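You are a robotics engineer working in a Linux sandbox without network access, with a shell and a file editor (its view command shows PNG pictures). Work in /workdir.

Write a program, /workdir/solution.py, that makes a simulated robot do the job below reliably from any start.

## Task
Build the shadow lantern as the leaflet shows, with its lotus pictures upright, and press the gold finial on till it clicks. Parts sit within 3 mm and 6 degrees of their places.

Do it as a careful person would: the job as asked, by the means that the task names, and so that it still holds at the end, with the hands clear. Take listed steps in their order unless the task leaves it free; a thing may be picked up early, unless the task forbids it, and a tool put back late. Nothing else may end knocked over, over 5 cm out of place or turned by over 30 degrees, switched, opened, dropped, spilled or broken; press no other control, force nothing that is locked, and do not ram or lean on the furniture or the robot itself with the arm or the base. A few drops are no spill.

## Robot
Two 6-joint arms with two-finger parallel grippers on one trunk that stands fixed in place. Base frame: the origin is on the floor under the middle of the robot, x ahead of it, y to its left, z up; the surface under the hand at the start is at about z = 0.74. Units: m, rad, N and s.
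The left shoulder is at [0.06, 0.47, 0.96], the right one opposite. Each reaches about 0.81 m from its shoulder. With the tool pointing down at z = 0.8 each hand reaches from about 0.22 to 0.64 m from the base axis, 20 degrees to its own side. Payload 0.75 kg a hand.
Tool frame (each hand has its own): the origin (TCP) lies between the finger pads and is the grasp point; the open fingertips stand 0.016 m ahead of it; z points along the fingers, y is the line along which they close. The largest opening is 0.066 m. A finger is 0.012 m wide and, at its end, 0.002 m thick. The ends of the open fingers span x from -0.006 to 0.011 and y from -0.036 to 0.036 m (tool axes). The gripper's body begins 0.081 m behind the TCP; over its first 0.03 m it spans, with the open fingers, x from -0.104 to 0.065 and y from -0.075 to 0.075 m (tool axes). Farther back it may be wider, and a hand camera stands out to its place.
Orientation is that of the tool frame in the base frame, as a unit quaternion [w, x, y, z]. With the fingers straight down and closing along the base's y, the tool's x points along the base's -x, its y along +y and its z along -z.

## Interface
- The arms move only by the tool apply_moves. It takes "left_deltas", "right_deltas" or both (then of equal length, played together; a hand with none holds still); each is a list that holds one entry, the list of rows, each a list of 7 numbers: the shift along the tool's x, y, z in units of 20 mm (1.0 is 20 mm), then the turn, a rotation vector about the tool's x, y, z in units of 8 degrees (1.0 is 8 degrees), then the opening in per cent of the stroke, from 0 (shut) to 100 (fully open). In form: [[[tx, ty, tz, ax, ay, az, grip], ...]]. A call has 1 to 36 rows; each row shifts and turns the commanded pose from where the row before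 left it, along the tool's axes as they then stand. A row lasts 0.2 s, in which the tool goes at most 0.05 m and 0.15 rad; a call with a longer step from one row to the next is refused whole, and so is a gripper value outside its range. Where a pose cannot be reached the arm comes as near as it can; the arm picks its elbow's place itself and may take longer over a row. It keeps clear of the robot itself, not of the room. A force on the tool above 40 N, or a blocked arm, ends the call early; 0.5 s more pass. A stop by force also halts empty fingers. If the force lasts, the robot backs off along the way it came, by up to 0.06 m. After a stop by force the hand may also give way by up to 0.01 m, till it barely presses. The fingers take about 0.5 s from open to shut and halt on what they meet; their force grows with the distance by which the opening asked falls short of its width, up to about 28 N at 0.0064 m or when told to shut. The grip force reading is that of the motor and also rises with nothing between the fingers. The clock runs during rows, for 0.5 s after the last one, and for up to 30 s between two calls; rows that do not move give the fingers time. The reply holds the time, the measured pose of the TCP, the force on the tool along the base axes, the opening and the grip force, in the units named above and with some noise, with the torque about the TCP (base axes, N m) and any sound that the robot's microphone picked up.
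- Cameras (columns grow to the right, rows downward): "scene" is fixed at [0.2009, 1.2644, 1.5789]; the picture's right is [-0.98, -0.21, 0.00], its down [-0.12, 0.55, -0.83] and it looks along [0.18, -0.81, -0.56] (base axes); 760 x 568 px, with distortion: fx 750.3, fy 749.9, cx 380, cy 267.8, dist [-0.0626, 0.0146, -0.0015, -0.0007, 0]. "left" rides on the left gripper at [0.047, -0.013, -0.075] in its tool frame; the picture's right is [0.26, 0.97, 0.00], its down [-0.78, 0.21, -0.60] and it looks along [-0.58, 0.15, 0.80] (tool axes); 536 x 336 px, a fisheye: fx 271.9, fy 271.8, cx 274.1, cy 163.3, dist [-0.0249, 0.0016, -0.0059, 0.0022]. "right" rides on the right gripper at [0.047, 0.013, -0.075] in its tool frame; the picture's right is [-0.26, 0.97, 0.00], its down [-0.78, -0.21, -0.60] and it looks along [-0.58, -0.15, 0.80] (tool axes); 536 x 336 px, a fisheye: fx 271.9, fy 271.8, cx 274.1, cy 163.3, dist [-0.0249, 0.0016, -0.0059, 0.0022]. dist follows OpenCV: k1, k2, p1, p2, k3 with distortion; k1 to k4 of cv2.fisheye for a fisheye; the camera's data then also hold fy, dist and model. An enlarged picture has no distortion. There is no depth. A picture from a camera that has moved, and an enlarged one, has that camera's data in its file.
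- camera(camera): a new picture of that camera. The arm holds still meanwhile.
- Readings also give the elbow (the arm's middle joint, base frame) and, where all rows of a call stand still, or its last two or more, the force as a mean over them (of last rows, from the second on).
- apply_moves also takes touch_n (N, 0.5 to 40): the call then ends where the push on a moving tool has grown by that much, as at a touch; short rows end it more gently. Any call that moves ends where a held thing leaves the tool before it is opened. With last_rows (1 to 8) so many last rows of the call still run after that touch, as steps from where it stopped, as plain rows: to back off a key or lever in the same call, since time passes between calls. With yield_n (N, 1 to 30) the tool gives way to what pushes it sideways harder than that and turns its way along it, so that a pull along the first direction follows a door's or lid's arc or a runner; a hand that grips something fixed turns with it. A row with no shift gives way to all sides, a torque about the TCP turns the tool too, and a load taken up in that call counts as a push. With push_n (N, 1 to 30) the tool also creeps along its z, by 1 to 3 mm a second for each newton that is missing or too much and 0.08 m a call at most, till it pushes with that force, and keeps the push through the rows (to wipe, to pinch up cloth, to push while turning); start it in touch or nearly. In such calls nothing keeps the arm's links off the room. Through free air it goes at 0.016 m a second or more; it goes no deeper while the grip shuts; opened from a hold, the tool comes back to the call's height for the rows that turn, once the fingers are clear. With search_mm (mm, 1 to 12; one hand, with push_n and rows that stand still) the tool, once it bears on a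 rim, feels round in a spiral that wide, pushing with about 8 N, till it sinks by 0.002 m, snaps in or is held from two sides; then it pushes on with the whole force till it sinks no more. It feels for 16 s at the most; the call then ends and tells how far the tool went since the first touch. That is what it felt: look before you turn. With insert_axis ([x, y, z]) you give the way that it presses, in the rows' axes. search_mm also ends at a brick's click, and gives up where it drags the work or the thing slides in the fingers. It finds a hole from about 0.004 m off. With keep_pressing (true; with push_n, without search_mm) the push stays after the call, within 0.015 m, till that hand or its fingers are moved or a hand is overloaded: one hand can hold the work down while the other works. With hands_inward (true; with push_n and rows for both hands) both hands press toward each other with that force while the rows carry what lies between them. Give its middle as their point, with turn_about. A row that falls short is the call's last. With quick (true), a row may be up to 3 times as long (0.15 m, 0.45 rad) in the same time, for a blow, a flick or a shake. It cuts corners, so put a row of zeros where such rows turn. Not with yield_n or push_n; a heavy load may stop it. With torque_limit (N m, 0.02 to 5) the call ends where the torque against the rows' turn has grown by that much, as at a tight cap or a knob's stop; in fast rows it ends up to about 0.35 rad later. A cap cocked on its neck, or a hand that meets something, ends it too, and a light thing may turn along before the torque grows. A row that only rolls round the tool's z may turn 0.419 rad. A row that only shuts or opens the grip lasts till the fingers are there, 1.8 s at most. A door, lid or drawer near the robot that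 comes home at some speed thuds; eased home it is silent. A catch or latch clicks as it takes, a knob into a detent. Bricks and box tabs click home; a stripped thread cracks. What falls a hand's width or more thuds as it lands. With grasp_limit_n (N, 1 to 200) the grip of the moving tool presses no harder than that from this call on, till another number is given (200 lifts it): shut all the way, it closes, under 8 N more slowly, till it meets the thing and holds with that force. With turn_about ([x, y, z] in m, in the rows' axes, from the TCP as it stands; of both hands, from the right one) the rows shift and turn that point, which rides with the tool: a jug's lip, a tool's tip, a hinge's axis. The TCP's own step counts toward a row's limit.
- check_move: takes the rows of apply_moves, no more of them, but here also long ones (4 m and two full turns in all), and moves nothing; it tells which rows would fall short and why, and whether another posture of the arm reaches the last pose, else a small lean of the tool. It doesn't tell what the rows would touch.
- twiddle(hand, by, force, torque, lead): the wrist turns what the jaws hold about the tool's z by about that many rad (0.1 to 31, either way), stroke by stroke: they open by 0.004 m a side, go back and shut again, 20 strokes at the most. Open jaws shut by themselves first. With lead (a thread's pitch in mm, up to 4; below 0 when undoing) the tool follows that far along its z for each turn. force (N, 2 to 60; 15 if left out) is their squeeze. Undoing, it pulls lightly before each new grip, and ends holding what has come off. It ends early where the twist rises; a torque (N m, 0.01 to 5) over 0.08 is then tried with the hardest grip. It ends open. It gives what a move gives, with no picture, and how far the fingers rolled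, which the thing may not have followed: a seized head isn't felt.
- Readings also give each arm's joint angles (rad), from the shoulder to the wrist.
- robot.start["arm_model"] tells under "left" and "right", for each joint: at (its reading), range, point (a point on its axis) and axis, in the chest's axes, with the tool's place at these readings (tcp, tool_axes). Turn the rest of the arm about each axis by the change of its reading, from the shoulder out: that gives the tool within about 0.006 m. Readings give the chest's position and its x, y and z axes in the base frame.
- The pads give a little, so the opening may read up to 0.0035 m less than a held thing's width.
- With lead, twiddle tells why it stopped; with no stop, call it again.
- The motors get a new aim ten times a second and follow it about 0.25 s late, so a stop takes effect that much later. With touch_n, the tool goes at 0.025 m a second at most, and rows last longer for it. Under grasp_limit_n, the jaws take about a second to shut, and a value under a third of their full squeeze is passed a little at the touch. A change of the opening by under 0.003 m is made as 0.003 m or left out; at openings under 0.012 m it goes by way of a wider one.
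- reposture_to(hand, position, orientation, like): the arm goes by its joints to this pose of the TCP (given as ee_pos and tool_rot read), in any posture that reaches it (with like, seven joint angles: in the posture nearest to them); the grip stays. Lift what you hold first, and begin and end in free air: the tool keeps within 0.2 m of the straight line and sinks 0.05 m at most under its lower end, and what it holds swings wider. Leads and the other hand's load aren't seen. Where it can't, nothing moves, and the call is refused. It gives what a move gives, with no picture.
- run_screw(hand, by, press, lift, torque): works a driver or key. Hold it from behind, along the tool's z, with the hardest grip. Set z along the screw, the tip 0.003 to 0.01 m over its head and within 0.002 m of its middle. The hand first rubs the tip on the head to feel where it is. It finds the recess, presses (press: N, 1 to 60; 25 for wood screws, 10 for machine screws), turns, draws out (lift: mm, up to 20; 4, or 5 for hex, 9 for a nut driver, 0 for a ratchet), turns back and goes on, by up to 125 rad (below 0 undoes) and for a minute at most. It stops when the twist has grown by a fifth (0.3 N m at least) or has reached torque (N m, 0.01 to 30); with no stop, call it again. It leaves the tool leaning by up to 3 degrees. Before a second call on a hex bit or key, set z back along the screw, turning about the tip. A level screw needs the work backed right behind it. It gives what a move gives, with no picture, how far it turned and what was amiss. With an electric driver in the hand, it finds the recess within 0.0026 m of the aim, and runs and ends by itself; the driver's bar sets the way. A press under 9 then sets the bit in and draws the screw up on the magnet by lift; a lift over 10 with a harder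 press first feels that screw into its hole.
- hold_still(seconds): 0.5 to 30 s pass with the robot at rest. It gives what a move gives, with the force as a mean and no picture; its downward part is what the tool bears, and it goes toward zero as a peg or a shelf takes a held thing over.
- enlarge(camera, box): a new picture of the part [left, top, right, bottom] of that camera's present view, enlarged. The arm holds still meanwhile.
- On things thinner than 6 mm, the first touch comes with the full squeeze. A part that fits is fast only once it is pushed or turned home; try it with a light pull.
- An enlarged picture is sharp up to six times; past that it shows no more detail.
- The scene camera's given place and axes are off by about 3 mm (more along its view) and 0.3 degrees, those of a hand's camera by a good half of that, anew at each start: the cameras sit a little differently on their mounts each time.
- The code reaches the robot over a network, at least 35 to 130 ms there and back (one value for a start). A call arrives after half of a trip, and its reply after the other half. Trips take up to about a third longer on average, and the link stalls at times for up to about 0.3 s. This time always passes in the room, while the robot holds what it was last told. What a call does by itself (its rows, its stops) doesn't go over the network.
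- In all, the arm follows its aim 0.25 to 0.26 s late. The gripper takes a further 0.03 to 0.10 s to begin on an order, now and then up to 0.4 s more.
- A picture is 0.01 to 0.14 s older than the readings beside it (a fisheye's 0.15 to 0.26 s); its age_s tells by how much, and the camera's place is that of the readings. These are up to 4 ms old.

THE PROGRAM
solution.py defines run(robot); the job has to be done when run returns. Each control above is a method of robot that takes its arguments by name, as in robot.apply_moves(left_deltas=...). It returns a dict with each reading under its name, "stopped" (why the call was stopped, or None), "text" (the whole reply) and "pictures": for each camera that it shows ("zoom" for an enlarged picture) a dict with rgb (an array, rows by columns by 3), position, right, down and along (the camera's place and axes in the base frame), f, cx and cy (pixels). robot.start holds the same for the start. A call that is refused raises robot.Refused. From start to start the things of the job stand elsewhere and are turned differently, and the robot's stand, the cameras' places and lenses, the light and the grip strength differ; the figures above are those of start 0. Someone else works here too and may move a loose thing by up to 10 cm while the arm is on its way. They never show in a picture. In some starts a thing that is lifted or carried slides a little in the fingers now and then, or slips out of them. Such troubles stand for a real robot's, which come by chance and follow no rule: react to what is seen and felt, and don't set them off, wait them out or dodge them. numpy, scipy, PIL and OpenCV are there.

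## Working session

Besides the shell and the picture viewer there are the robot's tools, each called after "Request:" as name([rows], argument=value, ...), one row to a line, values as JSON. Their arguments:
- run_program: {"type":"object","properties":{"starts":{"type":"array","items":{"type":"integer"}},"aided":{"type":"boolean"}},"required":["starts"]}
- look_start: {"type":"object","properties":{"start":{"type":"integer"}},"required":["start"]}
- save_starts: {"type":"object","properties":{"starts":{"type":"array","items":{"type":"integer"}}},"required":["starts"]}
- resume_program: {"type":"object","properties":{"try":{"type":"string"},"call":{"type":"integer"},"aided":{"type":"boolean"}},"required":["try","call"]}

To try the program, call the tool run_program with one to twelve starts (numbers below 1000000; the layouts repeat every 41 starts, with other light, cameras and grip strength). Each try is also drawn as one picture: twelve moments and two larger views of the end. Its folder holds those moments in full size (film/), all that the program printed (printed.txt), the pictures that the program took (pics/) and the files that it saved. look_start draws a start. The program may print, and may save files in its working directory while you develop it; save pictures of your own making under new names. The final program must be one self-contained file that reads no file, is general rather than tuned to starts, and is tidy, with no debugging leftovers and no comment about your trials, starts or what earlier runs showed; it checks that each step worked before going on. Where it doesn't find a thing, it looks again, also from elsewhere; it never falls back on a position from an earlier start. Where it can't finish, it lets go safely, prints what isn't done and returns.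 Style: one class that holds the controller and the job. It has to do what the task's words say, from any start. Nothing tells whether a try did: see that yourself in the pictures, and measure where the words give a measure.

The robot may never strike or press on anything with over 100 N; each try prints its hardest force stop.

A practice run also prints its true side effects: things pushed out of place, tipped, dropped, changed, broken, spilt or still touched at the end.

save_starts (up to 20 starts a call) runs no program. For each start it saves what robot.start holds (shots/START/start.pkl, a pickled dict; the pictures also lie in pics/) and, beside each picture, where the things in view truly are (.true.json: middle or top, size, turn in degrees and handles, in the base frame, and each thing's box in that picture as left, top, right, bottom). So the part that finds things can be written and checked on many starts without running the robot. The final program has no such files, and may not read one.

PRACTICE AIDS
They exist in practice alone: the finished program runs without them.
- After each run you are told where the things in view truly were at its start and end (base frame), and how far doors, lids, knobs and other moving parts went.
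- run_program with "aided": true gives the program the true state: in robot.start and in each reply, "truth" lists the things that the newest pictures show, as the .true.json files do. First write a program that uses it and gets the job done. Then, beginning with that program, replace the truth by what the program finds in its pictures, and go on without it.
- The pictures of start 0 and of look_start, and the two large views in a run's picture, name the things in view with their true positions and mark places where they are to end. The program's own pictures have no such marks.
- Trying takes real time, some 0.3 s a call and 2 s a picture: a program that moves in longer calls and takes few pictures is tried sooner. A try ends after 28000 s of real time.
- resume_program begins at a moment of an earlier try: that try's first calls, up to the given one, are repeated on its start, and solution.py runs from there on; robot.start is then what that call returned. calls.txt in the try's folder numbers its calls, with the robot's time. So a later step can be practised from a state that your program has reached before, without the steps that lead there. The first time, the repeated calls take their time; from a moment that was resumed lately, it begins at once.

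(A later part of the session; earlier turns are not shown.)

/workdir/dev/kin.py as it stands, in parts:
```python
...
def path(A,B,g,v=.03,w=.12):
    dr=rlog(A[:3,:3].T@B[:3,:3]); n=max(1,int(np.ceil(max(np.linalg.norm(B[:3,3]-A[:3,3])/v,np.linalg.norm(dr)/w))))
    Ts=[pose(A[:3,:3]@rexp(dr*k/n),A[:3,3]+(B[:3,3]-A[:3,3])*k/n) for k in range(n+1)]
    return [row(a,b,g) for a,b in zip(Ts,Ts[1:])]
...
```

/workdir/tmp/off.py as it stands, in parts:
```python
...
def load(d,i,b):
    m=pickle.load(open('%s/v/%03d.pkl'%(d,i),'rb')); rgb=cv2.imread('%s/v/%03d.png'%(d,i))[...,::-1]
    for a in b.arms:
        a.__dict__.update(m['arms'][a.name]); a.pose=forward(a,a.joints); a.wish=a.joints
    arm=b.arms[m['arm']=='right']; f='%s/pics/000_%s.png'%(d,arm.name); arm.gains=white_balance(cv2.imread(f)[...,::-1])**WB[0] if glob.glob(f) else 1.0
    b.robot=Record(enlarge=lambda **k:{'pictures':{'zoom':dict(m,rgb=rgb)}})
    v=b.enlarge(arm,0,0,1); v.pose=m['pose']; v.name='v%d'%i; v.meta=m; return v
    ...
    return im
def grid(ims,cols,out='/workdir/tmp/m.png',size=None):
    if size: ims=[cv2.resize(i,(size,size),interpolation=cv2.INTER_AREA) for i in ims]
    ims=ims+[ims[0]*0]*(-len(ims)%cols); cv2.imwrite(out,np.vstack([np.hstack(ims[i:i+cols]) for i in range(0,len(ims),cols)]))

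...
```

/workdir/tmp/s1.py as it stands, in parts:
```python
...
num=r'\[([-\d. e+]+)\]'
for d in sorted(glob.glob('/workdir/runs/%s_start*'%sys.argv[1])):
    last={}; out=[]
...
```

Request:
run_program(starts=[978,959,952,956,943,954,958,961,966,971,975,982])

```text
start 978: the program ran to its end; ended at 1668 s after 812 calls; force stops 0; side effects: none; picture: runs/057_start978/film.png
truly, at the start (base frame, m): lantern base middle [0.498, 0.039, 0.799], turned -94.0 degrees; lantern post middle [0.557, 0.379, 0.827], turned -95.0 degrees; lantern post middle [0.552, 0.319, 0.827], turned -95.0 degrees; lantern post middle [0.547, 0.259, 0.827], turned -95.0 degrees; lantern post middle [0.542, 0.199, 0.827], turned -95.0 degrees; lantern roof middle [0.444, 0.462, 0.774], turned 170.0 degrees; lotus panel middle [0.484, -0.169, 0.809], turned -90.0 degrees; lotus panel middle [0.484, -0.301, 0.809], turned -90.0 degrees; lotus panel middle [0.554, -0.169, 0.809], turned -90.0 degrees; lotus panel middle [0.554, -0.301, 0.809], turned -90.0 degrees; battery tea light middle [0.359, -0.413, 0.764], turned -2.0 degrees; battery tea light middle [0.293, -0.245, 0.773], turned 124.0 degrees; shadow drum middle [0.413, -0.171, 0.778], turned 58.0 degrees; lantern finial middle [0.368, -0.013, 0.751], turned 138.0 degrees; lantern panel board middle [0.441, -0.235, 0.753], turned -90.0 degrees; lantern post board middle [0.445, 0.298, 0.753], turned -95.0 degrees
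truly, at the end (base frame, m): lantern base middle [0.497, 0.039, 0.799], turned -94.0 degrees; lantern post middle [0.547, -0.02, 0.825], turned -4.0 degrees; lantern post middle [0.556, 0.09, 0.826], turned -4.0 degrees; lantern post middle [0.437, -0.012, 0.825], turned 176.0 degrees; lantern post middle [0.446, 0.098, 0.826], turned -94.0 degrees; lantern roof middle [0.497, 0.039, 0.915], turned -4.0 degrees; lotus panel middle [0.492, -0.017, 0.827], turned 176.0 degrees; lotus panel middle [0.552, 0.034, 0.827], turned -94.0 degrees; lotus panel middle [0.442, 0.042, 0.827], turned -94.0 degrees; lotus panel middle [0.501, 0.094, 0.827], turned -4.0 degrees; battery tea light middle [0.495, 0.011, 0.771], turned -126.0 degrees; battery tea light middle [0.499, 0.066, 0.771], turned 45.0 degrees; shadow drum middle [0.497, 0.039, 0.834], turned 143.0 degrees; lantern finial middle [0.497, 0.039, 0.949], turned -179.0 degrees
The lantern is built.

start 959: the program ran to its end; ended at 1696 s after 801 calls; force stops 0; side effects: none; picture: runs/057_start959/film.png
truly, at the start (base frame, m): lantern base middle [0.551, 0.057, 0.799], turned -76.0 degrees; lantern post middle [0.585, 0.402, 0.827], turned -93.0 degrees; lantern post middle [0.582, 0.342, 0.827], turned -93.0 degrees; lantern post middle [0.578, 0.282, 0.827], turned -93.0 degrees; lantern post middle [0.575, 0.223, 0.827], turned -93.0 degrees; lantern roof middle [0.462, 0.425, 0.776], turned 108.0 degrees; lotus panel middle [0.52, -0.145, 0.809], turned -88.0 degrees; lotus panel middle [0.525, -0.277, 0.809], turned -88.0 degrees; lotus panel middle [0.59, -0.142, 0.809], turned -88.0 degrees; lotus panel middle [0.594, -0.274, 0.809], turned -88.0 degrees; battery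 tea light middle [0.33, -0.045, 0.755], turned 8.0 degrees; battery tea light middle [0.416, 0.02, 0.764], turned 155.0 degrees; shadow drum middle [0.403, -0.085, 0.778], turned 98.0 degrees; lantern finial middle [0.378, 0.207, 0.761], turned -149.0 degrees; cake box leaflet middle [0.43, -0.751, 0.873], turned 0.0 degrees; red cake box left front ear middle [0.326, -0.93, 0.741], turned to -0.0 degrees (shut 90.0, open 0.0)
truly, at the end (base frame, m): lantern base middle [0.551, 0.057, 0.799], turned -76.0 degrees; lantern post middle [0.618, 0.016, 0.825], turned -76.0 degrees; lantern post middle [0.511, -0.01, 0.825], turned -77.0 degrees; lantern post middle [0.592, 0.123, 0.825], turned 13.0 degrees; lantern post middle [0.485, 0.097, 0.825], turned -166.0 degrees; lantern roof middle [0.552, 0.056, 0.914], turned -167.0 degrees; lotus panel middle [0.565, 0.003, 0.827], turned -166.0 degrees; lotus panel middle [0.539, 0.111, 0.827], turned 14.0 degrees; lotus panel middle [0.497, 0.043, 0.827], turned -76.0 degrees; lantern finial middle [0.552, 0.056, 0.949], turned 96.0 degrees
truly, parts that move: red cake box left front ear turns from 90 (shut) to 0 (open) degrees: -0 at the start, -0 to -0 on the way, -0 at the end
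Trying again, since the left arm has no free way.
The lantern is built.

start 952: the program ran to its end; ended at 1492 s after 708 calls; force stops 0; side effects: none; picture: runs/057_start952/film.png
truly, at the start (base frame, m): lantern base middle [0.511, 0.105, 0.799], turned -90.0 degrees; lantern post middle [0.548, 0.451, 0.827], turned -93.0 degrees; lantern post middle [0.545, 0.392, 0.827], turned -93.0 degrees; lantern post middle [0.542, 0.332, 0.827], turned -93.0 degrees; lantern post middle [0.539, 0.272, 0.827], turned -93.0 degrees; lantern roof middle [0.392, 0.513, 0.775], turned -176.0 degrees; lotus panel middle [0.493, -0.124, 0.809], turned -90.0 degrees; lotus panel middle [0.493, -0.256, 0.809], turned -90.0 degrees; lotus panel middle [0.563, -0.124, 0.809], turned -90.0 degrees; lotus panel middle [0.563, -0.256, 0.809], turned -90.0 degrees; battery tea light middle [0.522, -0.032, 0.764], turned 49.0 degrees; battery tea light middle [0.51, -0.368, 0.764], turned -77.0 degrees; shadow drum middle [0.318, 0.095, 0.768], turned 65.0 degrees; lantern finial middle [0.438, 0.275, 0.761], turned 67.0 degrees; lantern panel board middle [0.45, -0.19, 0.753], turned -90.0 degrees; lantern post board middle [0.439, 0.367, 0.753], turned -93.0 degrees
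truly, at the end (base frame, m): lantern base middle [0.509, 0.105, 0.799], turned -90.0 degrees; lantern post middle [0.565, 0.05, 0.825], turned 0.0 degrees; lantern post middle [0.564, 0.16, 0.825], turned 0.0 degrees; lantern post middle [0.454, 0.049, 0.825], turned -180.0 degrees; lantern post middle [0.454, 0.159, 0.825], turned -90.0 degrees; lantern roof middle [0.51, 0.104, 0.915], turned 90.0 degrees; lotus panel middle [0.509, 0.16, 0.827], turned 0.0 degrees; lotus panel middle [0.564, 0.104, 0.827], turned -90.0 degrees; lotus panel middle [0.455, 0.104, 0.827], turned -90.0 degrees; lotus panel middle [0.51, 0.05, 0.827], turned -180.0 degrees; battery tea light middle [0.509, 0.077, 0.771], turned -145.0 degrees; shadow drum middle [0.509, 0.104, 0.834], turned 35.0 degrees; lantern finial middle [0.51, 0.104, 0.949], turned 78.0 degrees; cake box leaflet middle [0.38, -0.751, 0.873], turned 0.0 degrees; lantern post board middle [0.439, 0.367, 0.753], turned -93.0 degrees
The lantern is built.

start 956: the program ran to its end; ended at 1529 s after 737 calls; force stops 0; side effects: none; picture: runs/057_start956/film.png
truly, at the start (base frame, m): lantern base middle [0.493, 0.073, 0.799], turned -99.0 degrees; lantern post middle [0.524, 0.445, 0.827], turned -87.0 degrees; lantern post middle [0.526, 0.385, 0.827], turned -87.0 degrees; lantern post middle [0.529, 0.325, 0.827], turned -87.0 degrees; lantern post middle [0.532, 0.265, 0.827], turned -87.0 degrees; lantern roof middle [0.415, 0.444, 0.776], turned -83.0 degrees; lotus panel middle [0.485, -0.107, 0.809], turned -86.0 degrees; lotus panel middle [0.494, -0.239, 0.809], turned -86.0 degrees; lotus panel middle [0.555, -0.103, 0.809], turned -86.0 degrees; lotus panel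 middle [0.564, -0.234, 0.809], turned -86.0 degrees; battery tea light middle [0.321, -0.024, 0.755], turned -175.0 degrees; battery tea light middle [0.316, -0.335, 0.764], turned 165.0 degrees; shadow drum middle [0.308, 0.05, 0.768], turned 90.0 degrees; lantern finial middle [0.305, 0.231, 0.761], turned 136.0 degrees; cake box leaflet middle [0.38, -0.751, 0.873], turned 0.0 degrees; lantern post board middle [0.423, 0.35, 0.753], turned -87.0 degrees
truly, at the end (base frame, m): lantern base middle [0.494, 0.073, 0.799], turned -99.0 degrees; lantern post middle [0.539, 0.01, 0.825], turned -9.0 degrees; lantern post middle [0.556, 0.118, 0.825], turned -9.0 degrees; lantern post middle [0.431, 0.028, 0.825], turned -99.0 degrees; lantern post middle [0.448, 0.136, 0.825], turned -99.0 degrees; lantern roof middle [0.493, 0.073, 0.914], turned 171.0 degrees; lotus panel middle [0.548, 0.064, 0.827], turned -99.0 degrees; lotus panel middle [0.44, 0.082, 0.827], turned -99.0 degrees; lotus panel middle [0.485, 0.02, 0.827], turned 171.0 degrees; battery tea light middle [0.499, 0.1, 0.771], turned -17.0 degrees; battery tea light middle [0.49, 0.047, 0.771], turned -65.0 degrees; shadow drum middle [0.493, 0.073, 0.834], turned 108.0 degrees; lantern finial middle [0.493, 0.073, 0.949], turned -175.0 degrees; lantern post board middle [0.423, 0.35, 0.753], turned -87.0 degrees; cake box leaflet middle [0.38, -0.751, 0.873], turned 0.0 degrees
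truly, parts that move: red cake box left side turns from 90 (shut) to 0 (open) degrees: 0 at the start, 0 to 0 on the way, 0 at the end
The lantern is built.

start 943: the program ran to its end; ended at 1624 s after 782 calls; force stops 0; side effects: none; picture: runs/057_start943/film.png
truly, at the start (base frame, m): lantern base middle [0.442, 0.119, 0.799], turned -97.0 degrees; lantern post middle [0.492, 0.477, 0.827], turned -92.0 degrees; lantern post middle [0.489, 0.417, 0.827], turned -92.0 degrees; lantern post middle [0.487, 0.357, 0.827], turned -92.0 degrees; lantern post middle [0.484, 0.297, 0.827], turned -92.0 degrees; lantern roof middle [0.329, 0.502, 0.776], turned -149.0 degrees; lotus panel middle [0.44, -0.057, 0.809], turned -89.0 degrees; lotus panel middle [0.443, -0.189, 0.809], turned -89.0 degrees; lotus panel middle [0.51, -0.055, 0.809], turned -89.0 degrees; lotus panel middle [0.513, -0.187, 0.809], turned -89.0 degrees; battery tea light middle [0.278, 0.11, 0.764], turned 93.0 degrees; battery tea light middle [0.279, -0.158, 0.773], turned -43.0 degrees; shadow drum middle [0.288, -0.009, 0.778], turned 61.0 degrees; lantern finial middle [0.566, 0.513, 0.751], turned 2.0 degrees; lantern panel board middle [0.398, -0.124, 0.753], turned -89.0 degrees; lantern post board middle [0.383, 0.392, 0.753], turned -92.0 degrees
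truly, at the end (base frame, m): lantern base middle [0.518, 0.156, 0.799], turned -96.0 degrees; lantern post middle [0.567, 0.094, 0.825], turned -6.0 degrees; lantern post middle [0.58, 0.204, 0.825], turned -97.0 degrees; lantern post middle [0.458, 0.107, 0.825], turned -96.0 degrees; lantern post middle [0.47, 0.217, 0.825], turned -96.0 degrees; lantern roof middle [0.518, 0.155, 0.915], turned -97.0 degrees; lotus panel middle [0.525, 0.21, 0.827], turned -6.0 degrees; lotus panel middle [0.573, 0.149, 0.827], turned -97.0 degrees; lotus panel middle [0.464, 0.162, 0.827], turned -96.0 degrees; lotus panel middle [0.513, 0.1, 0.827], turned -7.0 degrees; battery tea light middle [0.522, 0.182, 0.771], turned -129.0 degrees; battery tea light middle [0.515, 0.129, 0.771], turned 140.0 degrees; shadow drum middle [0.518, 0.155, 0.834], turned 81.0 degrees; lantern finial middle [0.518, 0.155, 0.949], turned 169.0 degrees; cake box leaflet middle [0.33, -0.701, 0.873], turned 0.0 degrees; lantern post board middle [0.383, 0.392, 0.753], turned -92.0 degrees
Trying again, since the tea light 1 was not seen clearly.
Trying again, since the left arm has no free way.
The lantern is built.

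start 954: the program ran to its end; ended at 1562 s after 752 calls; force stops 0; side effects: none; picture: runs/057_start954/film.png
truly, at the start (base frame, m): lantern base middle [0.437, -0.001, 0.799], turned -93.0 degrees; lantern post middle [0.491, 0.393, 0.827], turned -89.0 degrees; lantern post middle [0.493, 0.333, 0.827], turned -89.0 degrees; lantern post middle [0.494, 0.273, 0.827], turned -89.0 degrees; lantern post middle [0.495, 0.213, 0.827], turned -89.0 degrees; lantern roof middle [0.369, 0.426, 0.776], turned -16.0 degrees; lotus panel middle [0.442, -0.19, 0.809], turned -94.0 degrees; lotus panel middle [0.432, -0.322, 0.809], turned -94.0 degrees; lotus panel middle [0.512, -0.196, 0.809], turned -94.0 degrees; lotus panel middle [0.502, -0.327, 0.809], turned -94.0 degrees; battery tea light middle [0.332, -0.416, 0.755], turned -7.0 degrees; battery tea light middle [0.244, -0.066, 0.755], turned 14.0 degrees; shadow drum middle [0.372, -0.156, 0.778], turned 95.0 degrees; lantern finial middle [0.253, 0.131, 0.751], turned -20.0 degrees; lantern panel board middle [0.394, -0.253, 0.753], turned -94.0 degrees; lantern post board middle [0.388, 0.301, 0.753], turned -89.0 degrees
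truly, at the end (base frame, m): lantern base middle [0.435, -0.002, 0.799], turned -93.0 degrees; lantern post middle [0.492, 0.051, 0.825], turned -3.0 degrees; lantern post middle [0.487, -0.059, 0.825], turned -3.0 degrees; lantern post middle [0.383, 0.056, 0.825], turned 177.0 degrees; lantern post middle [0.377, -0.054, 0.825], turned 176.0 degrees; lantern roof middle [0.436, -0.001, 0.914], turned 178.0 degrees; lotus panel middle [0.437, 0.054, 0.827], turned 177.0 degrees; lotus panel middle [0.49, -0.004, 0.827], turned -92.0 degrees; lotus panel middle [0.432, -0.056, 0.827], turned 177.0 degrees; lotus panel middle [0.38, 0.002, 0.827], turned -92.0 degrees; battery tea light middle [0.437, 0.025, 0.771], turned 96.0 degrees; battery tea light middle [0.434, -0.029, 0.771], turned 143.0 degrees; shadow drum middle [0.435, -0.001, 0.834], turned 137.0 degrees; lantern finial middle [0.436, -0.001, 0.949], turned 106.0 degrees; lantern post board middle [0.388, 0.301, 0.753], turned -89.0 degrees
The lantern is built.

start 958: the program ran to its end; ended at 1747 s after 815 calls; force stops 0; side effects: none; picture: runs/057_start958/film.png
truly, at the start (base frame, m): lantern base middle [0.5, 0.085, 0.799], turned -72.0 degrees; lantern post middle [0.557, 0.429, 0.827], turned -96.0 degrees; lantern post middle [0.551, 0.369, 0.827], turned -96.0 degrees; lantern post middle [0.545, 0.31, 0.827], turned -96.0 degrees; lantern post middle [0.54, 0.25, 0.827], turned -96.0 degrees; lantern roof middle [0.441, 0.435, 0.776], turned 7.0 degrees; lotus panel middle [0.473, -0.139, 0.809], turned -87.0 degrees; lotus panel middle [0.481, -0.271, 0.809], turned -87.0 degrees; lotus panel middle [0.543, -0.135, 0.809], turned -87.0 degrees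; lotus panel middle [0.551, -0.266, 0.809], turned -87.0 degrees; battery tea light middle [0.627, -0.201, 0.755], turned -90.0 degrees; battery tea light middle [0.346, -0.385, 0.755], turned 9.0 degrees; shadow drum middle [0.38, -0.169, 0.778], turned -69.0 degrees; lantern finial middle [0.32, 0.131, 0.751], turned -109.0 degrees; cake box leaflet middle [0.38, -0.751, 0.873], turned 0.0 degrees; red cake box left front ear middle [0.276, -0.929, 0.741], turned to -0.0 degrees (shut 90.0, open 0.0)
truly, at the end (base frame, m): lantern base middle [0.502, 0.085, 0.799], turned -73.0 degrees; lantern post middle [0.57, 0.048, 0.826], turned -73.0 degrees; lantern post middle [0.465, 0.016, 0.825], turned -73.0 degrees; lantern post middle [0.538, 0.154, 0.826], turned -163.0 degrees; lantern post middle [0.433, 0.121, 0.825], turned -163.0 degrees; lantern roof middle [0.501, 0.084, 0.915], turned 17.0 degrees; lotus panel middle [0.449, 0.068, 0.827], turned -72.0 degrees; lotus panel middle [0.517, 0.032, 0.827], turned -163.0 degrees; lantern finial middle [0.501, 0.084, 0.949], turned 143.0 degrees; cake box leaflet middle [0.38, -0.751, 0.873], turned 0.0 degrees
truly, parts that move: red cake box left front ear turns from 90 (shut) to 0 (open) degrees: -0 at the start, -0 to -0 on the way, -0 at the end
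Trying again, since the left hand has met something.
The lantern is built.

start 961: the simulator could not run this start; take another

start 966: the program ran to its end; ended at 1802 s after 867 calls; force stops 0; side effects: none; picture: runs/057_start966/film.png
truly, at the start (base frame, m): lantern base middle [0.415, 0.111, 0.799], turned -71.0 degrees; lantern post middle [0.493, 0.453, 0.827], turned -91.0 degrees; lantern post middle [0.492, 0.393, 0.827], turned -91.0 degrees; lantern post middle [0.49, 0.333, 0.827], turned -91.0 degrees; lantern post middle [0.489, 0.273, 0.827], turned -91.0 degrees; lantern roof middle [0.357, 0.466, 0.776], turned -116.0 degrees; lotus panel middle [0.424, -0.099, 0.809], turned -87.0 degrees; lotus panel middle [0.43, -0.231, 0.809], turned -87.0 degrees; lotus panel middle [0.494, -0.096, 0.809], turned -87.0 degrees; lotus panel middle [0.5, -0.227, 0.809], turned -87.0 degrees; battery tea light middle [0.341, -0.08, 0.773], turned 176.0 degrees; battery tea light middle [0.265, -0.343, 0.755], turned -1.0 degrees; shadow drum middle [0.378, -0.275, 0.778], turned 91.0 degrees; lantern finial middle [0.438, 0.272, 0.761], turned -18.0 degrees; lantern panel board middle [0.384, -0.167, 0.753], turned -87.0 degrees; lantern post board middle [0.386, 0.365, 0.753], turned -91.0 degrees
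truly, at the end (base frame, m): lantern base middle [0.415, 0.112, 0.799], turned -70.0 degrees; lantern post middle [0.485, 0.078, 0.825], turned -160.0 degrees; lantern post middle [0.381, 0.041, 0.825], turned -161.0 degrees; lantern post middle [0.448, 0.182, 0.825], turned -160.0 degrees; lantern post middle [0.344, 0.145, 0.825], turned -161.0 degrees; lantern roof middle [0.415, 0.112, 0.914], turned -160.0 degrees; lotus panel middle [0.363, 0.093, 0.827], turned -70.0 degrees; lotus panel middle [0.433, 0.06, 0.827], turned -160.0 degrees; lotus panel middle [0.396, 0.163, 0.827], turned 20.0 degrees; lotus panel middle [0.467, 0.13, 0.827], turned -70.0 degrees; battery tea light middle [0.406, 0.138, 0.771], turned 163.0 degrees; battery tea light middle [0.424, 0.087, 0.771], turned -13.0 degrees; shadow drum middle [0.415, 0.112, 0.834], turned 162.0 degrees; lantern finial middle [0.415, 0.112, 0.949], turned -152.0 degrees; cake box leaflet middle [0.33, -0.701, 0.873], turned 0.0 degrees; lantern post board middle [0.386, 0.365, 0.753], turned -91.0 degrees
Trying again, since the left arm was halted: the tea light 2 has slipped out.
Trying again, since the right hand has met something.
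The lantern is built.

start 971: the program ran to its end; ended at 1427 s after 709 calls; force stops 0; side effects: none; picture: runs/057_start971/film.png
truly, at the start (base frame, m): lantern base middle [0.475, 0.042, 0.799], turned -82.0 degrees; lantern post middle [0.552, 0.371, 0.827], turned -97.0 degrees; lantern post middle [0.545, 0.312, 0.827], turned -97.0 degrees; lantern post middle [0.537, 0.252, 0.827], turned -97.0 degrees; lantern post middle [0.53, 0.193, 0.827], turned -97.0 degrees; lantern roof middle [0.428, 0.43, 0.776], turned 145.0 degrees; lotus panel middle [0.493, -0.174, 0.809], turned -90.0 degrees; lotus panel middle [0.493, -0.306, 0.809], turned -90.0 degrees; lotus panel middle [0.563, -0.174, 0.809], turned -90.0 degrees; lotus panel middle [0.563, -0.306, 0.809], turned -90.0 degrees; battery tea light middle [0.487, -0.394, 0.764], turned -79.0 degrees; battery tea light middle [0.335, -0.332, 0.773], turned -26.0 degrees; shadow drum middle [0.436, -0.309, 0.778], turned -154.0 degrees; lantern finial middle [0.32, -0.073, 0.751], turned 96.0 degrees; cake box leaflet middle [0.38, -0.801, 0.873], turned 0.0 degrees; lantern post board middle [0.437, 0.295, 0.753], turned -97.0 degrees
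truly, at the end (base frame, m): lantern base middle [0.474, 0.042, 0.799], turned -83.0 degrees; lantern post middle [0.536, -0.006, 0.825], turned -83.0 degrees; lantern post middle [0.521, 0.104, 0.825], turned -172.0 degrees; lantern post middle [0.427, -0.02, 0.825], turned -173.0 degrees; lantern post middle [0.412, 0.089, 0.825], turned -172.0 degrees; lantern roof middle [0.473, 0.041, 0.914], turned 8.0 degrees; lotus panel middle [0.481, -0.012, 0.827], turned -173.0 degrees; lotus panel middle [0.466, 0.096, 0.827], turned -173.0 degrees; lotus panel middle [0.42, 0.035, 0.827], turned -82.0 degrees; battery tea light middle [0.478, 0.016, 0.771], turned 144.0 degrees; shadow drum middle [0.474, 0.042, 0.834], turned -74.0 degrees; lantern finial middle [0.473, 0.041, 0.949], turned -141.0 degrees
truly, parts that move: red cake box left front ear turns from 90 (shut) to 0 (open) degrees: -0 at the start, -0 to -0 on the way, -0 at the end
The lantern is built.

start 975: the program ran to its end; ended at 1656 s after 807 calls; force stops 0; side effects: none; picture: runs/057_start975/film.png
truly, at the start (base frame, m): lantern base middle [0.431, 0.178, 0.799], turned -108.0 degrees; lantern post middle [0.488, 0.552, 0.827], turned -90.0 degrees; lantern post middle [0.488, 0.492, 0.827], turned -90.0 degrees; lantern post middle [0.488, 0.432, 0.827], turned -90.0 degrees; lantern post middle [0.488, 0.372, 0.827], turned -90.0 degrees; lantern roof middle [0.347, 0.614, 0.775], turned 127.0 degrees; lotus panel middle [0.416, -0.039, 0.809], turned -85.0 degrees; lotus panel middle [0.428, -0.17, 0.809], turned -85.0 degrees; lotus panel middle [0.485, -0.032, 0.809], turned -85.0 degrees; lotus panel middle [0.497, -0.164, 0.809], turned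 -85.0 degrees; battery tea light middle [0.302, -0.051, 0.773], turned -176.0 degrees; battery tea light middle [0.592, -0.15, 0.764], turned -111.0 degrees; shadow drum middle [0.332, 0.033, 0.775], turned -162.0 degrees; lantern finial middle [0.5, 0.633, 0.751], turned 75.0 degrees; lantern post board middle [0.383, 0.462, 0.753], turned -90.0 degrees; lantern panel board middle [0.379, -0.108, 0.753], turned -85.0 degrees
truly, at the end (base frame, m): lantern base middle [0.432, 0.178, 0.799], turned -108.0 degrees; lantern post middle [0.362, 0.143, 0.825], turned -108.0 degrees; lantern post middle [0.467, 0.109, 0.825], turned -108.0 degrees; lantern post middle [0.501, 0.214, 0.825], turned -109.0 degrees; lantern post middle [0.396, 0.248, 0.825], turned -108.0 degrees; lantern roof middle [0.432, 0.177, 0.914], turned -18.0 degrees; lotus panel middle [0.449, 0.231, 0.827], turned -18.0 degrees; lotus panel middle [0.379, 0.194, 0.827], turned -108.0 degrees; lotus panel middle [0.415, 0.126, 0.827], turned -18.0 degrees; battery tea light middle [0.439, 0.203, 0.771], turned -117.0 degrees; shadow drum middle [0.432, 0.178, 0.834], turned -126.0 degrees; lantern finial middle [0.432, 0.177, 0.949], turned 24.0 degrees; cake box leaflet middle [0.33, -0.651, 0.873], turned 0.0 degrees; lantern post board middle [0.383, 0.462, 0.753], turned -90.0 degrees
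The lantern is built.

start 982: the program ran to its end; ended at 1781 s after 856 calls; force stops 0; side effects: none; picture: runs/057_start982/film.png
truly, at the start (base frame, m): lantern base middle [0.438, 0.098, 0.799], turned -79.0 degrees; lantern post middle [0.474, 0.467, 0.827], turned -88.0 degrees; lantern post middle [0.477, 0.407, 0.827], turned -88.0 degrees; lantern post middle [0.479, 0.348, 0.827], turned -88.0 degrees; lantern post middle [0.482, 0.288, 0.827], turned -88.0 degrees; lantern roof middle [0.351, 0.513, 0.776], turned -101.0 degrees; lotus panel middle [0.437, -0.106, 0.809], turned -91.0 degrees; lotus panel middle [0.434, -0.238, 0.809], turned -91.0 degrees; lotus panel middle [0.507, -0.108, 0.809], turned -91.0 degrees; lotus panel middle [0.504, -0.24, 0.809], turned -91.0 degrees; battery tea light middle [0.366, -0.372, 0.764], turned -88.0 degrees; battery tea light middle [0.277, -0.334, 0.755], turned -179.0 degrees; shadow drum middle [0.385, -0.283, 0.778], turned -107.0 degrees; lantern finial middle [0.313, 0.127, 0.751], turned 73.0 degrees; lantern panel board middle [0.393, -0.171, 0.753], turned -91.0 degrees; lantern post board middle [0.373, 0.373, 0.753], turned -88.0 degrees
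truly, at the end (base frame, m): lantern base middle [0.429, 0.107, 0.799], turned -79.0 degrees; lantern post middle [0.494, 0.063, 0.825], turned -79.0 degrees; lantern post middle [0.386, 0.042, 0.825], turned -169.0 degrees; lantern post middle [0.473, 0.171, 0.825], turned -169.0 degrees; lantern post middle [0.365, 0.15, 0.825], turned -169.0 degrees; lantern roof middle [0.429, 0.107, 0.914], turned 100.0 degrees; lotus panel middle [0.375, 0.097, 0.827], turned -79.0 degrees; lotus panel middle [0.439, 0.053, 0.827], turned -169.0 degrees; lotus panel middle [0.419, 0.161, 0.827], turned 11.0 degrees; lotus panel middle [0.483, 0.116, 0.827], turned -79.0 degrees; lantern finial middle [0.429, 0.107, 0.949], turned 18.0 degrees; lantern post board middle [0.373, 0.373, 0.753], turned -88.0 degrees; cake box leaflet middle [0.33, -0.751, 0.873], turned 0.0 degrees
The lantern is built.
```

View /workdir/runs/057_start978/film.png

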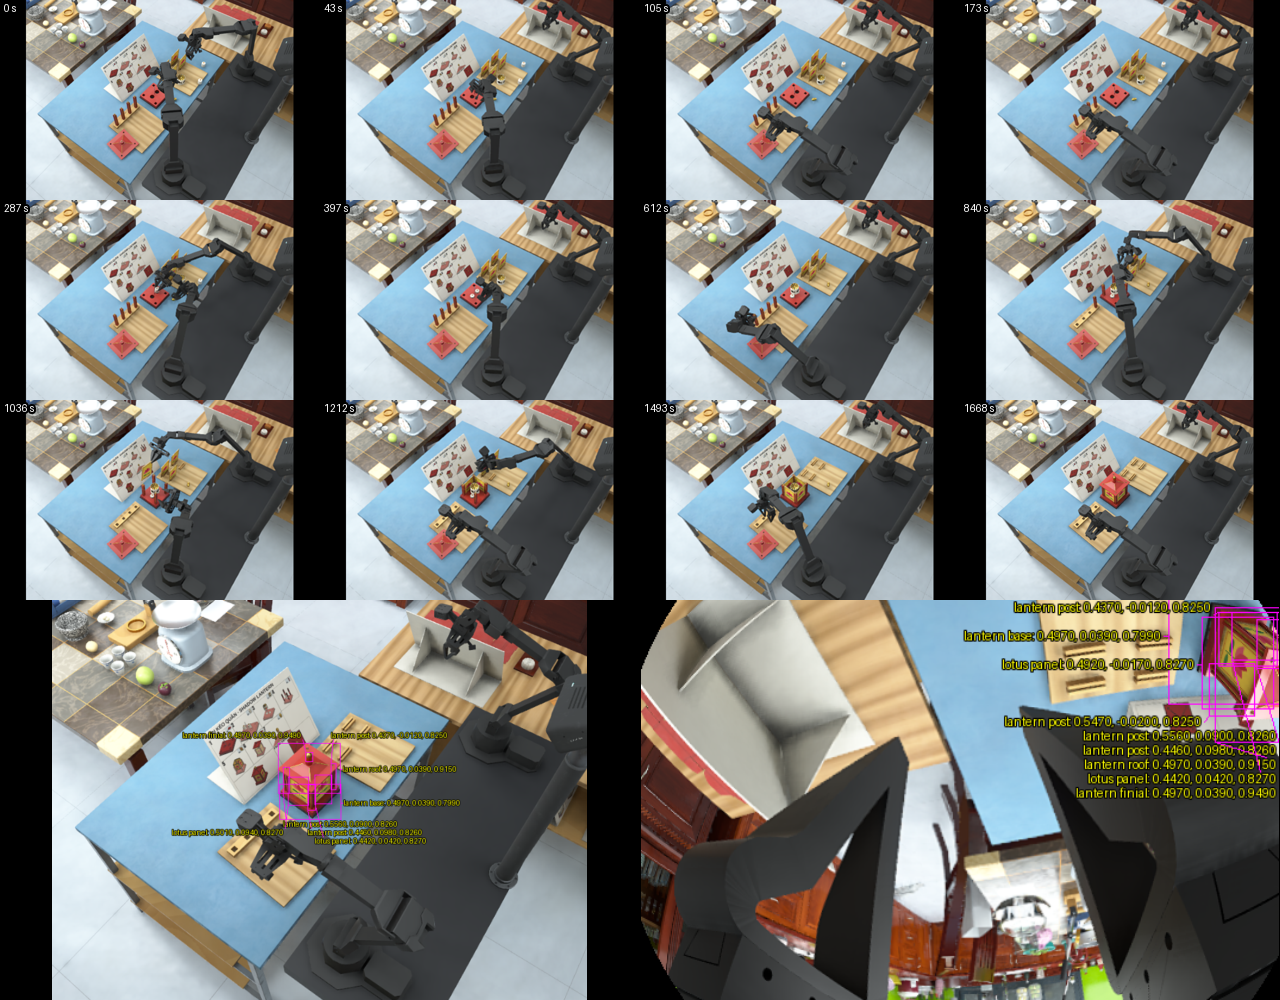

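```bash
cd /workdir; ls runs/057_start978 runs/057_start978/film; ls runs/057_start978/pics | tail -5; python3 -c "
import cv2;print(cv2.imread('runs/057_start978/film.png').shape)"; for s in 978 959 952 956 943 954 958 966 971 975 982; do echo $s $(grep -c snap runs/057_start$s/calls.txt); done; tail -5 runs/057_start978/calls.txt | cut -c1-200
```

```text
runs/057_start978:
calls.txt
film
film.png
pics
printed.txt
solution.py

runs/057_start978/film:
00_0s.png
01_43s.png
02_105s.png
03_173s.png
04_287s.png
05_397s.png
06_612s.png
07_840s.png
08_1036s.png
09_1212s.png
10_1493s.png
11_1668s.png
863_zoom.png
865_zoom.json
865_zoom.png
867_zoom.json
867_zoom.png
(1000, 1280, 3)
978 0
959 0
952 0
956 0
943 0
954 0
958 0
966 0
971 0
975 0
982 0
808 1659.3 s apply_moves
809 1660.3 s apply_moves
810 1665.3 s apply_moves
811 1666.6 s apply_moves
812 1667.6 s apply_moves
```

```bash
cd /workdir; cat > tmp/ends.py <<'E'
import sys,glob,json,cv2,numpy as np,re,os
ims=[]
for d in sorted(glob.glob('/workdir/runs/%s_start*'%sys.argv[1])):
    fs=sorted(glob.glob(d+'/pics/*_zoom.png'),key=lambda f:int(os.path.basename(f).split('_')[0]))
    if not fs: continue
    sel=[]
    for f in fs[::-1][:14]:
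        m=json.load(open(f[:-3]+'json'))
        al=m.get('along') or m.get('looks_along') 
        sel.append((abs(al[2]),f))
    for _,f in sorted(sel)[:int(sys.argv[2])]:
        im=cv2.imread(f); s=400/max(im.shape[:2]); im=cv2.resize(im,None,fx=s,fy=s,interpolation=cv2.INTER_AREA)
        o=np.zeros((400,400,3),np.uint8); o[:im.shape[0],:im.shape[1]]=im[:400,:400]
        cv2.putText(o,d.split('start')[1]+' '+os.path.basename(f)[:3],(5,20),0,.6,(0,255,0),2); ims.append(o)
ims+=[ims[0]*0]*(-len(ims)%4)
cv2.imwrite('/workdir/tmp/m.png',np.vstack([np.hstack(ims[i:i+4]) for i in range(0,len(ims),4)]))
E
cat runs/057_start978/pics/867_zoom.json; python3 tmp/ends.py 057 1
```

```text
{"position": [0.3996, 0.1661, 1.0202], "right": [-0.9479, -0.3126, -0.0604], "down": [-0.2111, 0.7591, -0.6158], "along": [0.2384, -0.571, -0.7856], "f": 521.2, "cx": 303.0, "cy": 404.2, "age_s": 0.214}
```

View /workdir/tmp/m.png

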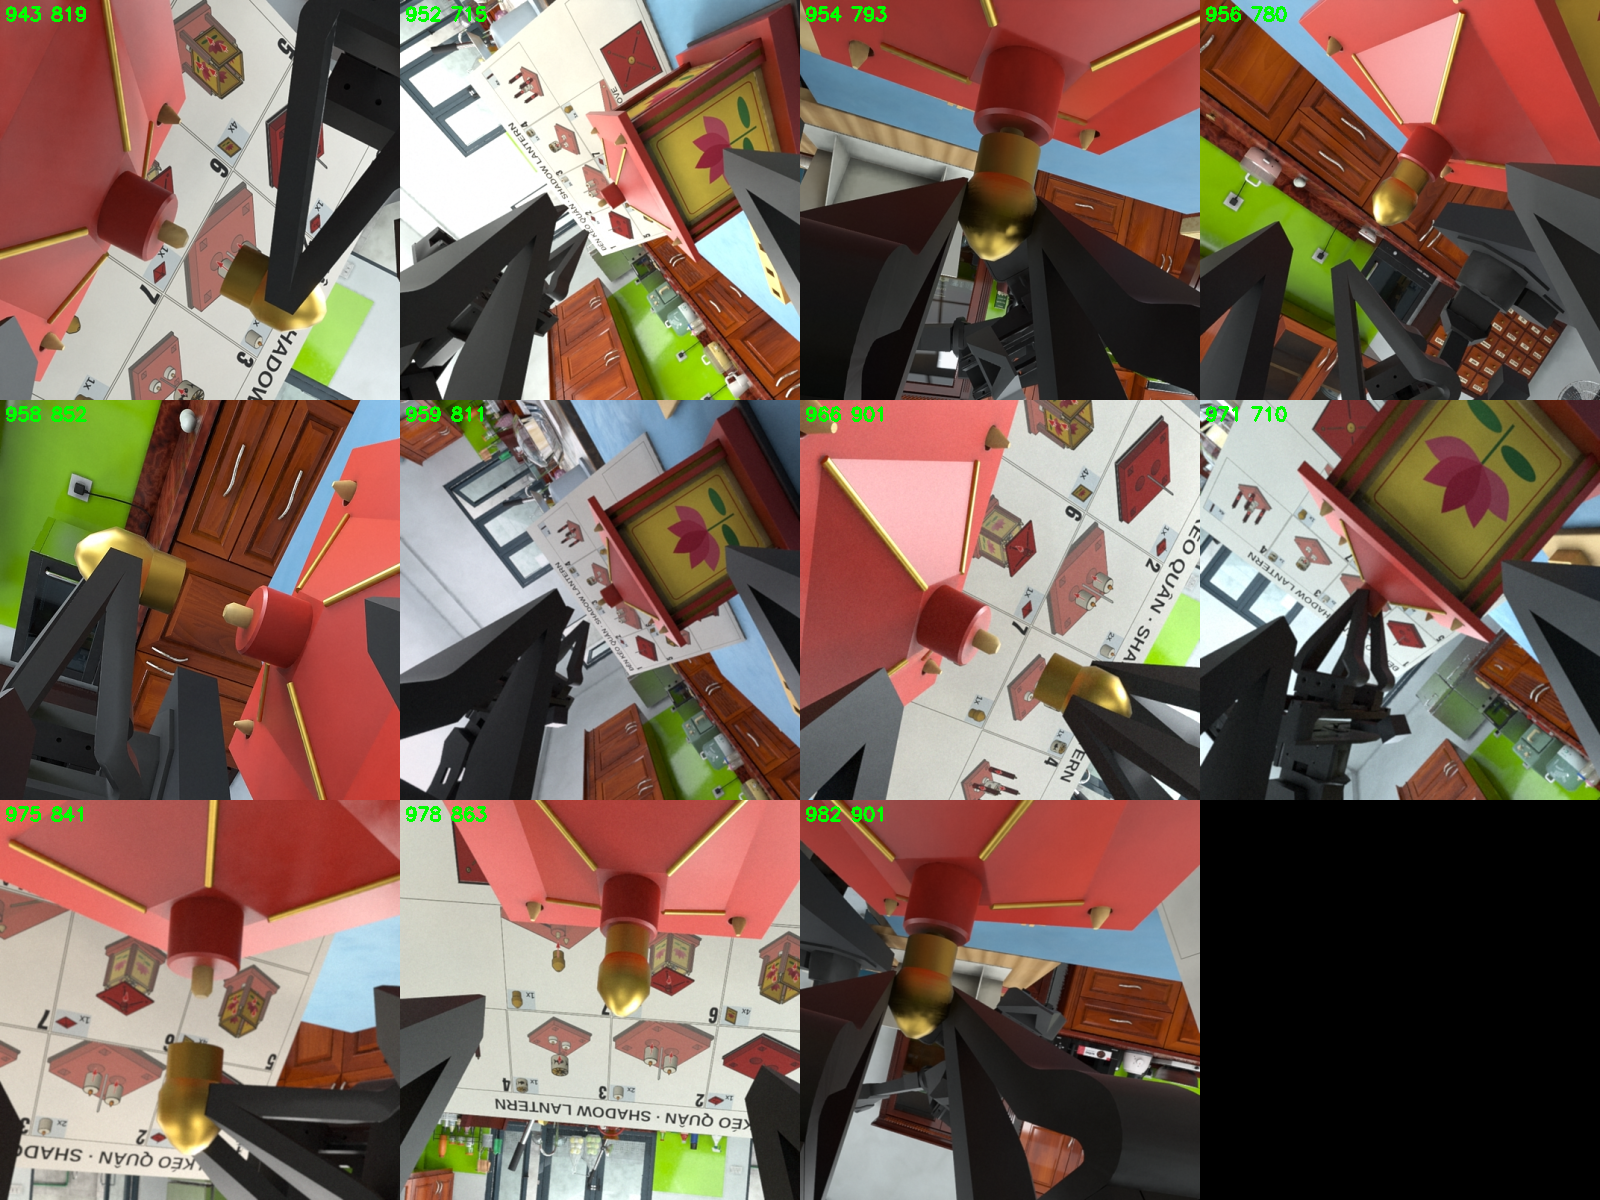

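```bash
cd /workdir; cat > tmp/ends2.py <<'E'
import sys,glob,json,cv2,numpy as np,os
P={978:(.497,.039),959:(.551,.057),952:(.509,.105),956:(.494,.073),943:(.518,.156),954:(.435,-.002),958:(.502,.085),966:(.415,.112),971:(.474,.042),975:(.432,.178),982:(.429,.107)}
ims=[]
for s,(x,y) in P.items():
    d='/workdir/runs/057_start%d'%s
    m=json.load(open(d+'/pics/000_scene.json')); im=cv2.imread(sorted(glob.glob(d+'/film/11_*'))[0])
    v=np.array([x,y,.85])-m['position']; z=v@m['along']; u=m['cx']+m['f']*(v@m['right'])/z; w=m['cy']+m['f']*(v@m['down'])/z
    k=im.shape[1]/cv2.imread(d+'/pics/000_scene.png').shape[1]
    r=int(.125*m['f']/z*k); c=cv2.getRectSubPix(im,(2*r,2*r),(u*k,w*k)); c=cv2.resize(c,(400,400),interpolation=cv2.INTER_CUBIC)
    cv2.putText(c,str(s),(5,20),0,.6,(0,255,0),2); ims.append(c)
ims+=[ims[0]*0]*(-len(ims)%4)
cv2.imwrite('/workdir/tmp/m.png',np.vstack([np.hstack(ims[i:i+4]) for i in range(0,len(ims),4)]))
E
python3 tmp/ends2.py
```

```text
(no output)
```

View /workdir/tmp/m.png

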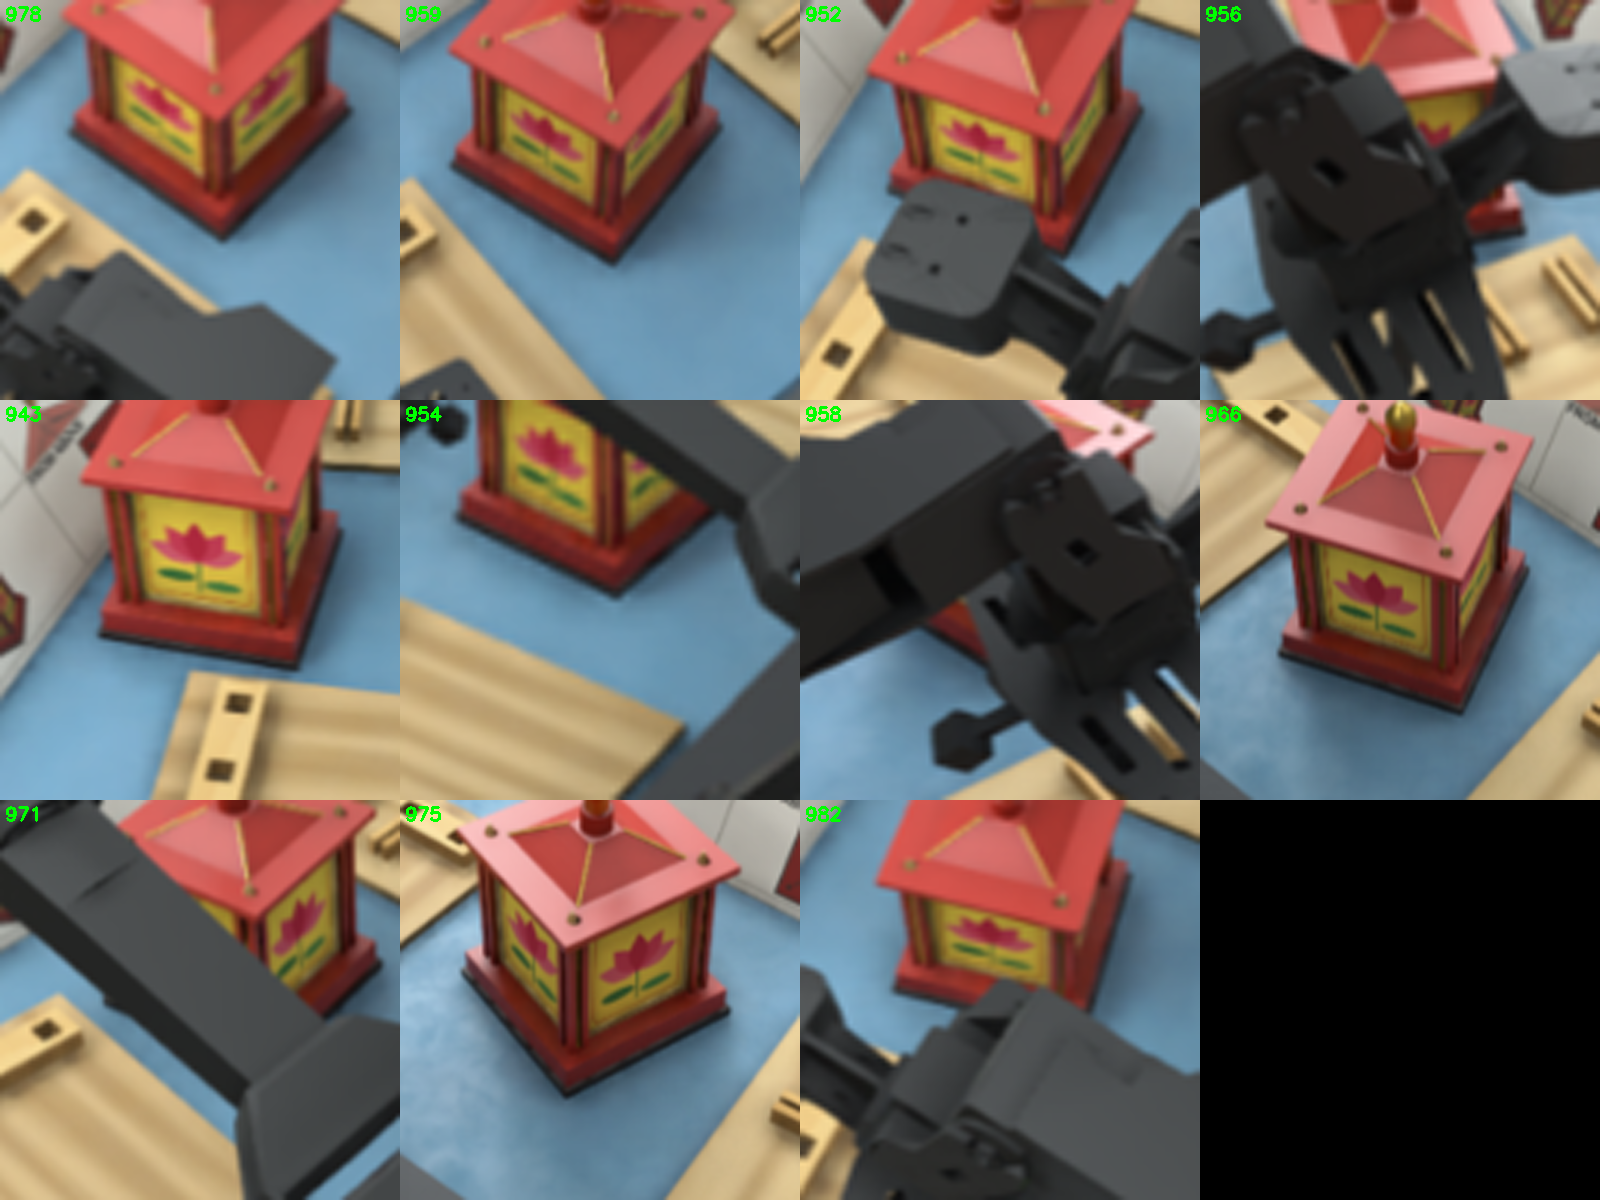

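```bash
cd /workdir; cat > tmp/ends3.py <<'E'
import sys,glob,json,cv2,numpy as np,os
run=sys.argv[1]; ims=[]
for a in sys.argv[2:]:
    s,x,y=a.split(','); x,y=float(x),float(y); d='/workdir/runs/%s_start%s'%(run,s)
    fs=sorted(glob.glob(d+'/pics/*_zoom.png'),key=lambda f:int(os.path.basename(f).split('_')[0])); c=[]
    for f in fs[-90:]:
        m=json.load(open(f[:-3]+'json')); im=cv2.imread(f); v=np.array([x,y,.83])-m['position']; z=v@m['along']
        u=m['cx']+m['f']*(v@m['right'])/z; w=m['cy']+m['f']*(v@m['down'])/z
        if not(z>0 and 0<u<im.shape[1] and 0<w<im.shape[0]): continue
        up=np.array([x,y,.88])-m['position']; z2=up@m['along']; du=m['cx']+m['f']*(up@m['right'])/z2-u; dw=m['cy']+m['f']*(up@m['down'])/z2-w
        k=400/(.24*m['f']/z); M=cv2.getRotationMatrix2D((u,w),np.degrees(np.arctan2(du,-dw)),k); M[:,2]+=[200-u,200-w]
        o=cv2.warpAffine(im,M,(400,400)); h=cv2.cvtColor(o,cv2.COLOR_BGR2HSV)[100:300,100:300]
        sc=((h[...,0]>18)&(h[...,0]<35)&(h[...,1]>130)).mean()
        cv2.putText(o,s+' '+os.path.basename(f)[:3],(5,20),0,.6,(0,255,0),2); c.append((sc,np.arctan2(v[1],v[0]),o))
    out=[]
    for sc,az,o in sorted(c,key=lambda t:-t[0]):
        if all(abs(np.angle(np.exp(1j*(az-b))))>.3 for b,_ in out): out.append((az,o))
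    r=[o for _,o in out[:4]]; ims+=r+[r[0]*0]*(4-len(r))
cv2.imwrite('/workdir/tmp/m.png',np.vstack([np.hstack(ims[i:i+4]) for i in range(0,len(ims),4)]))
E
python3 tmp/ends3.py 057 956,.494,.073 958,.502,.085
```

```text
(no output)
```

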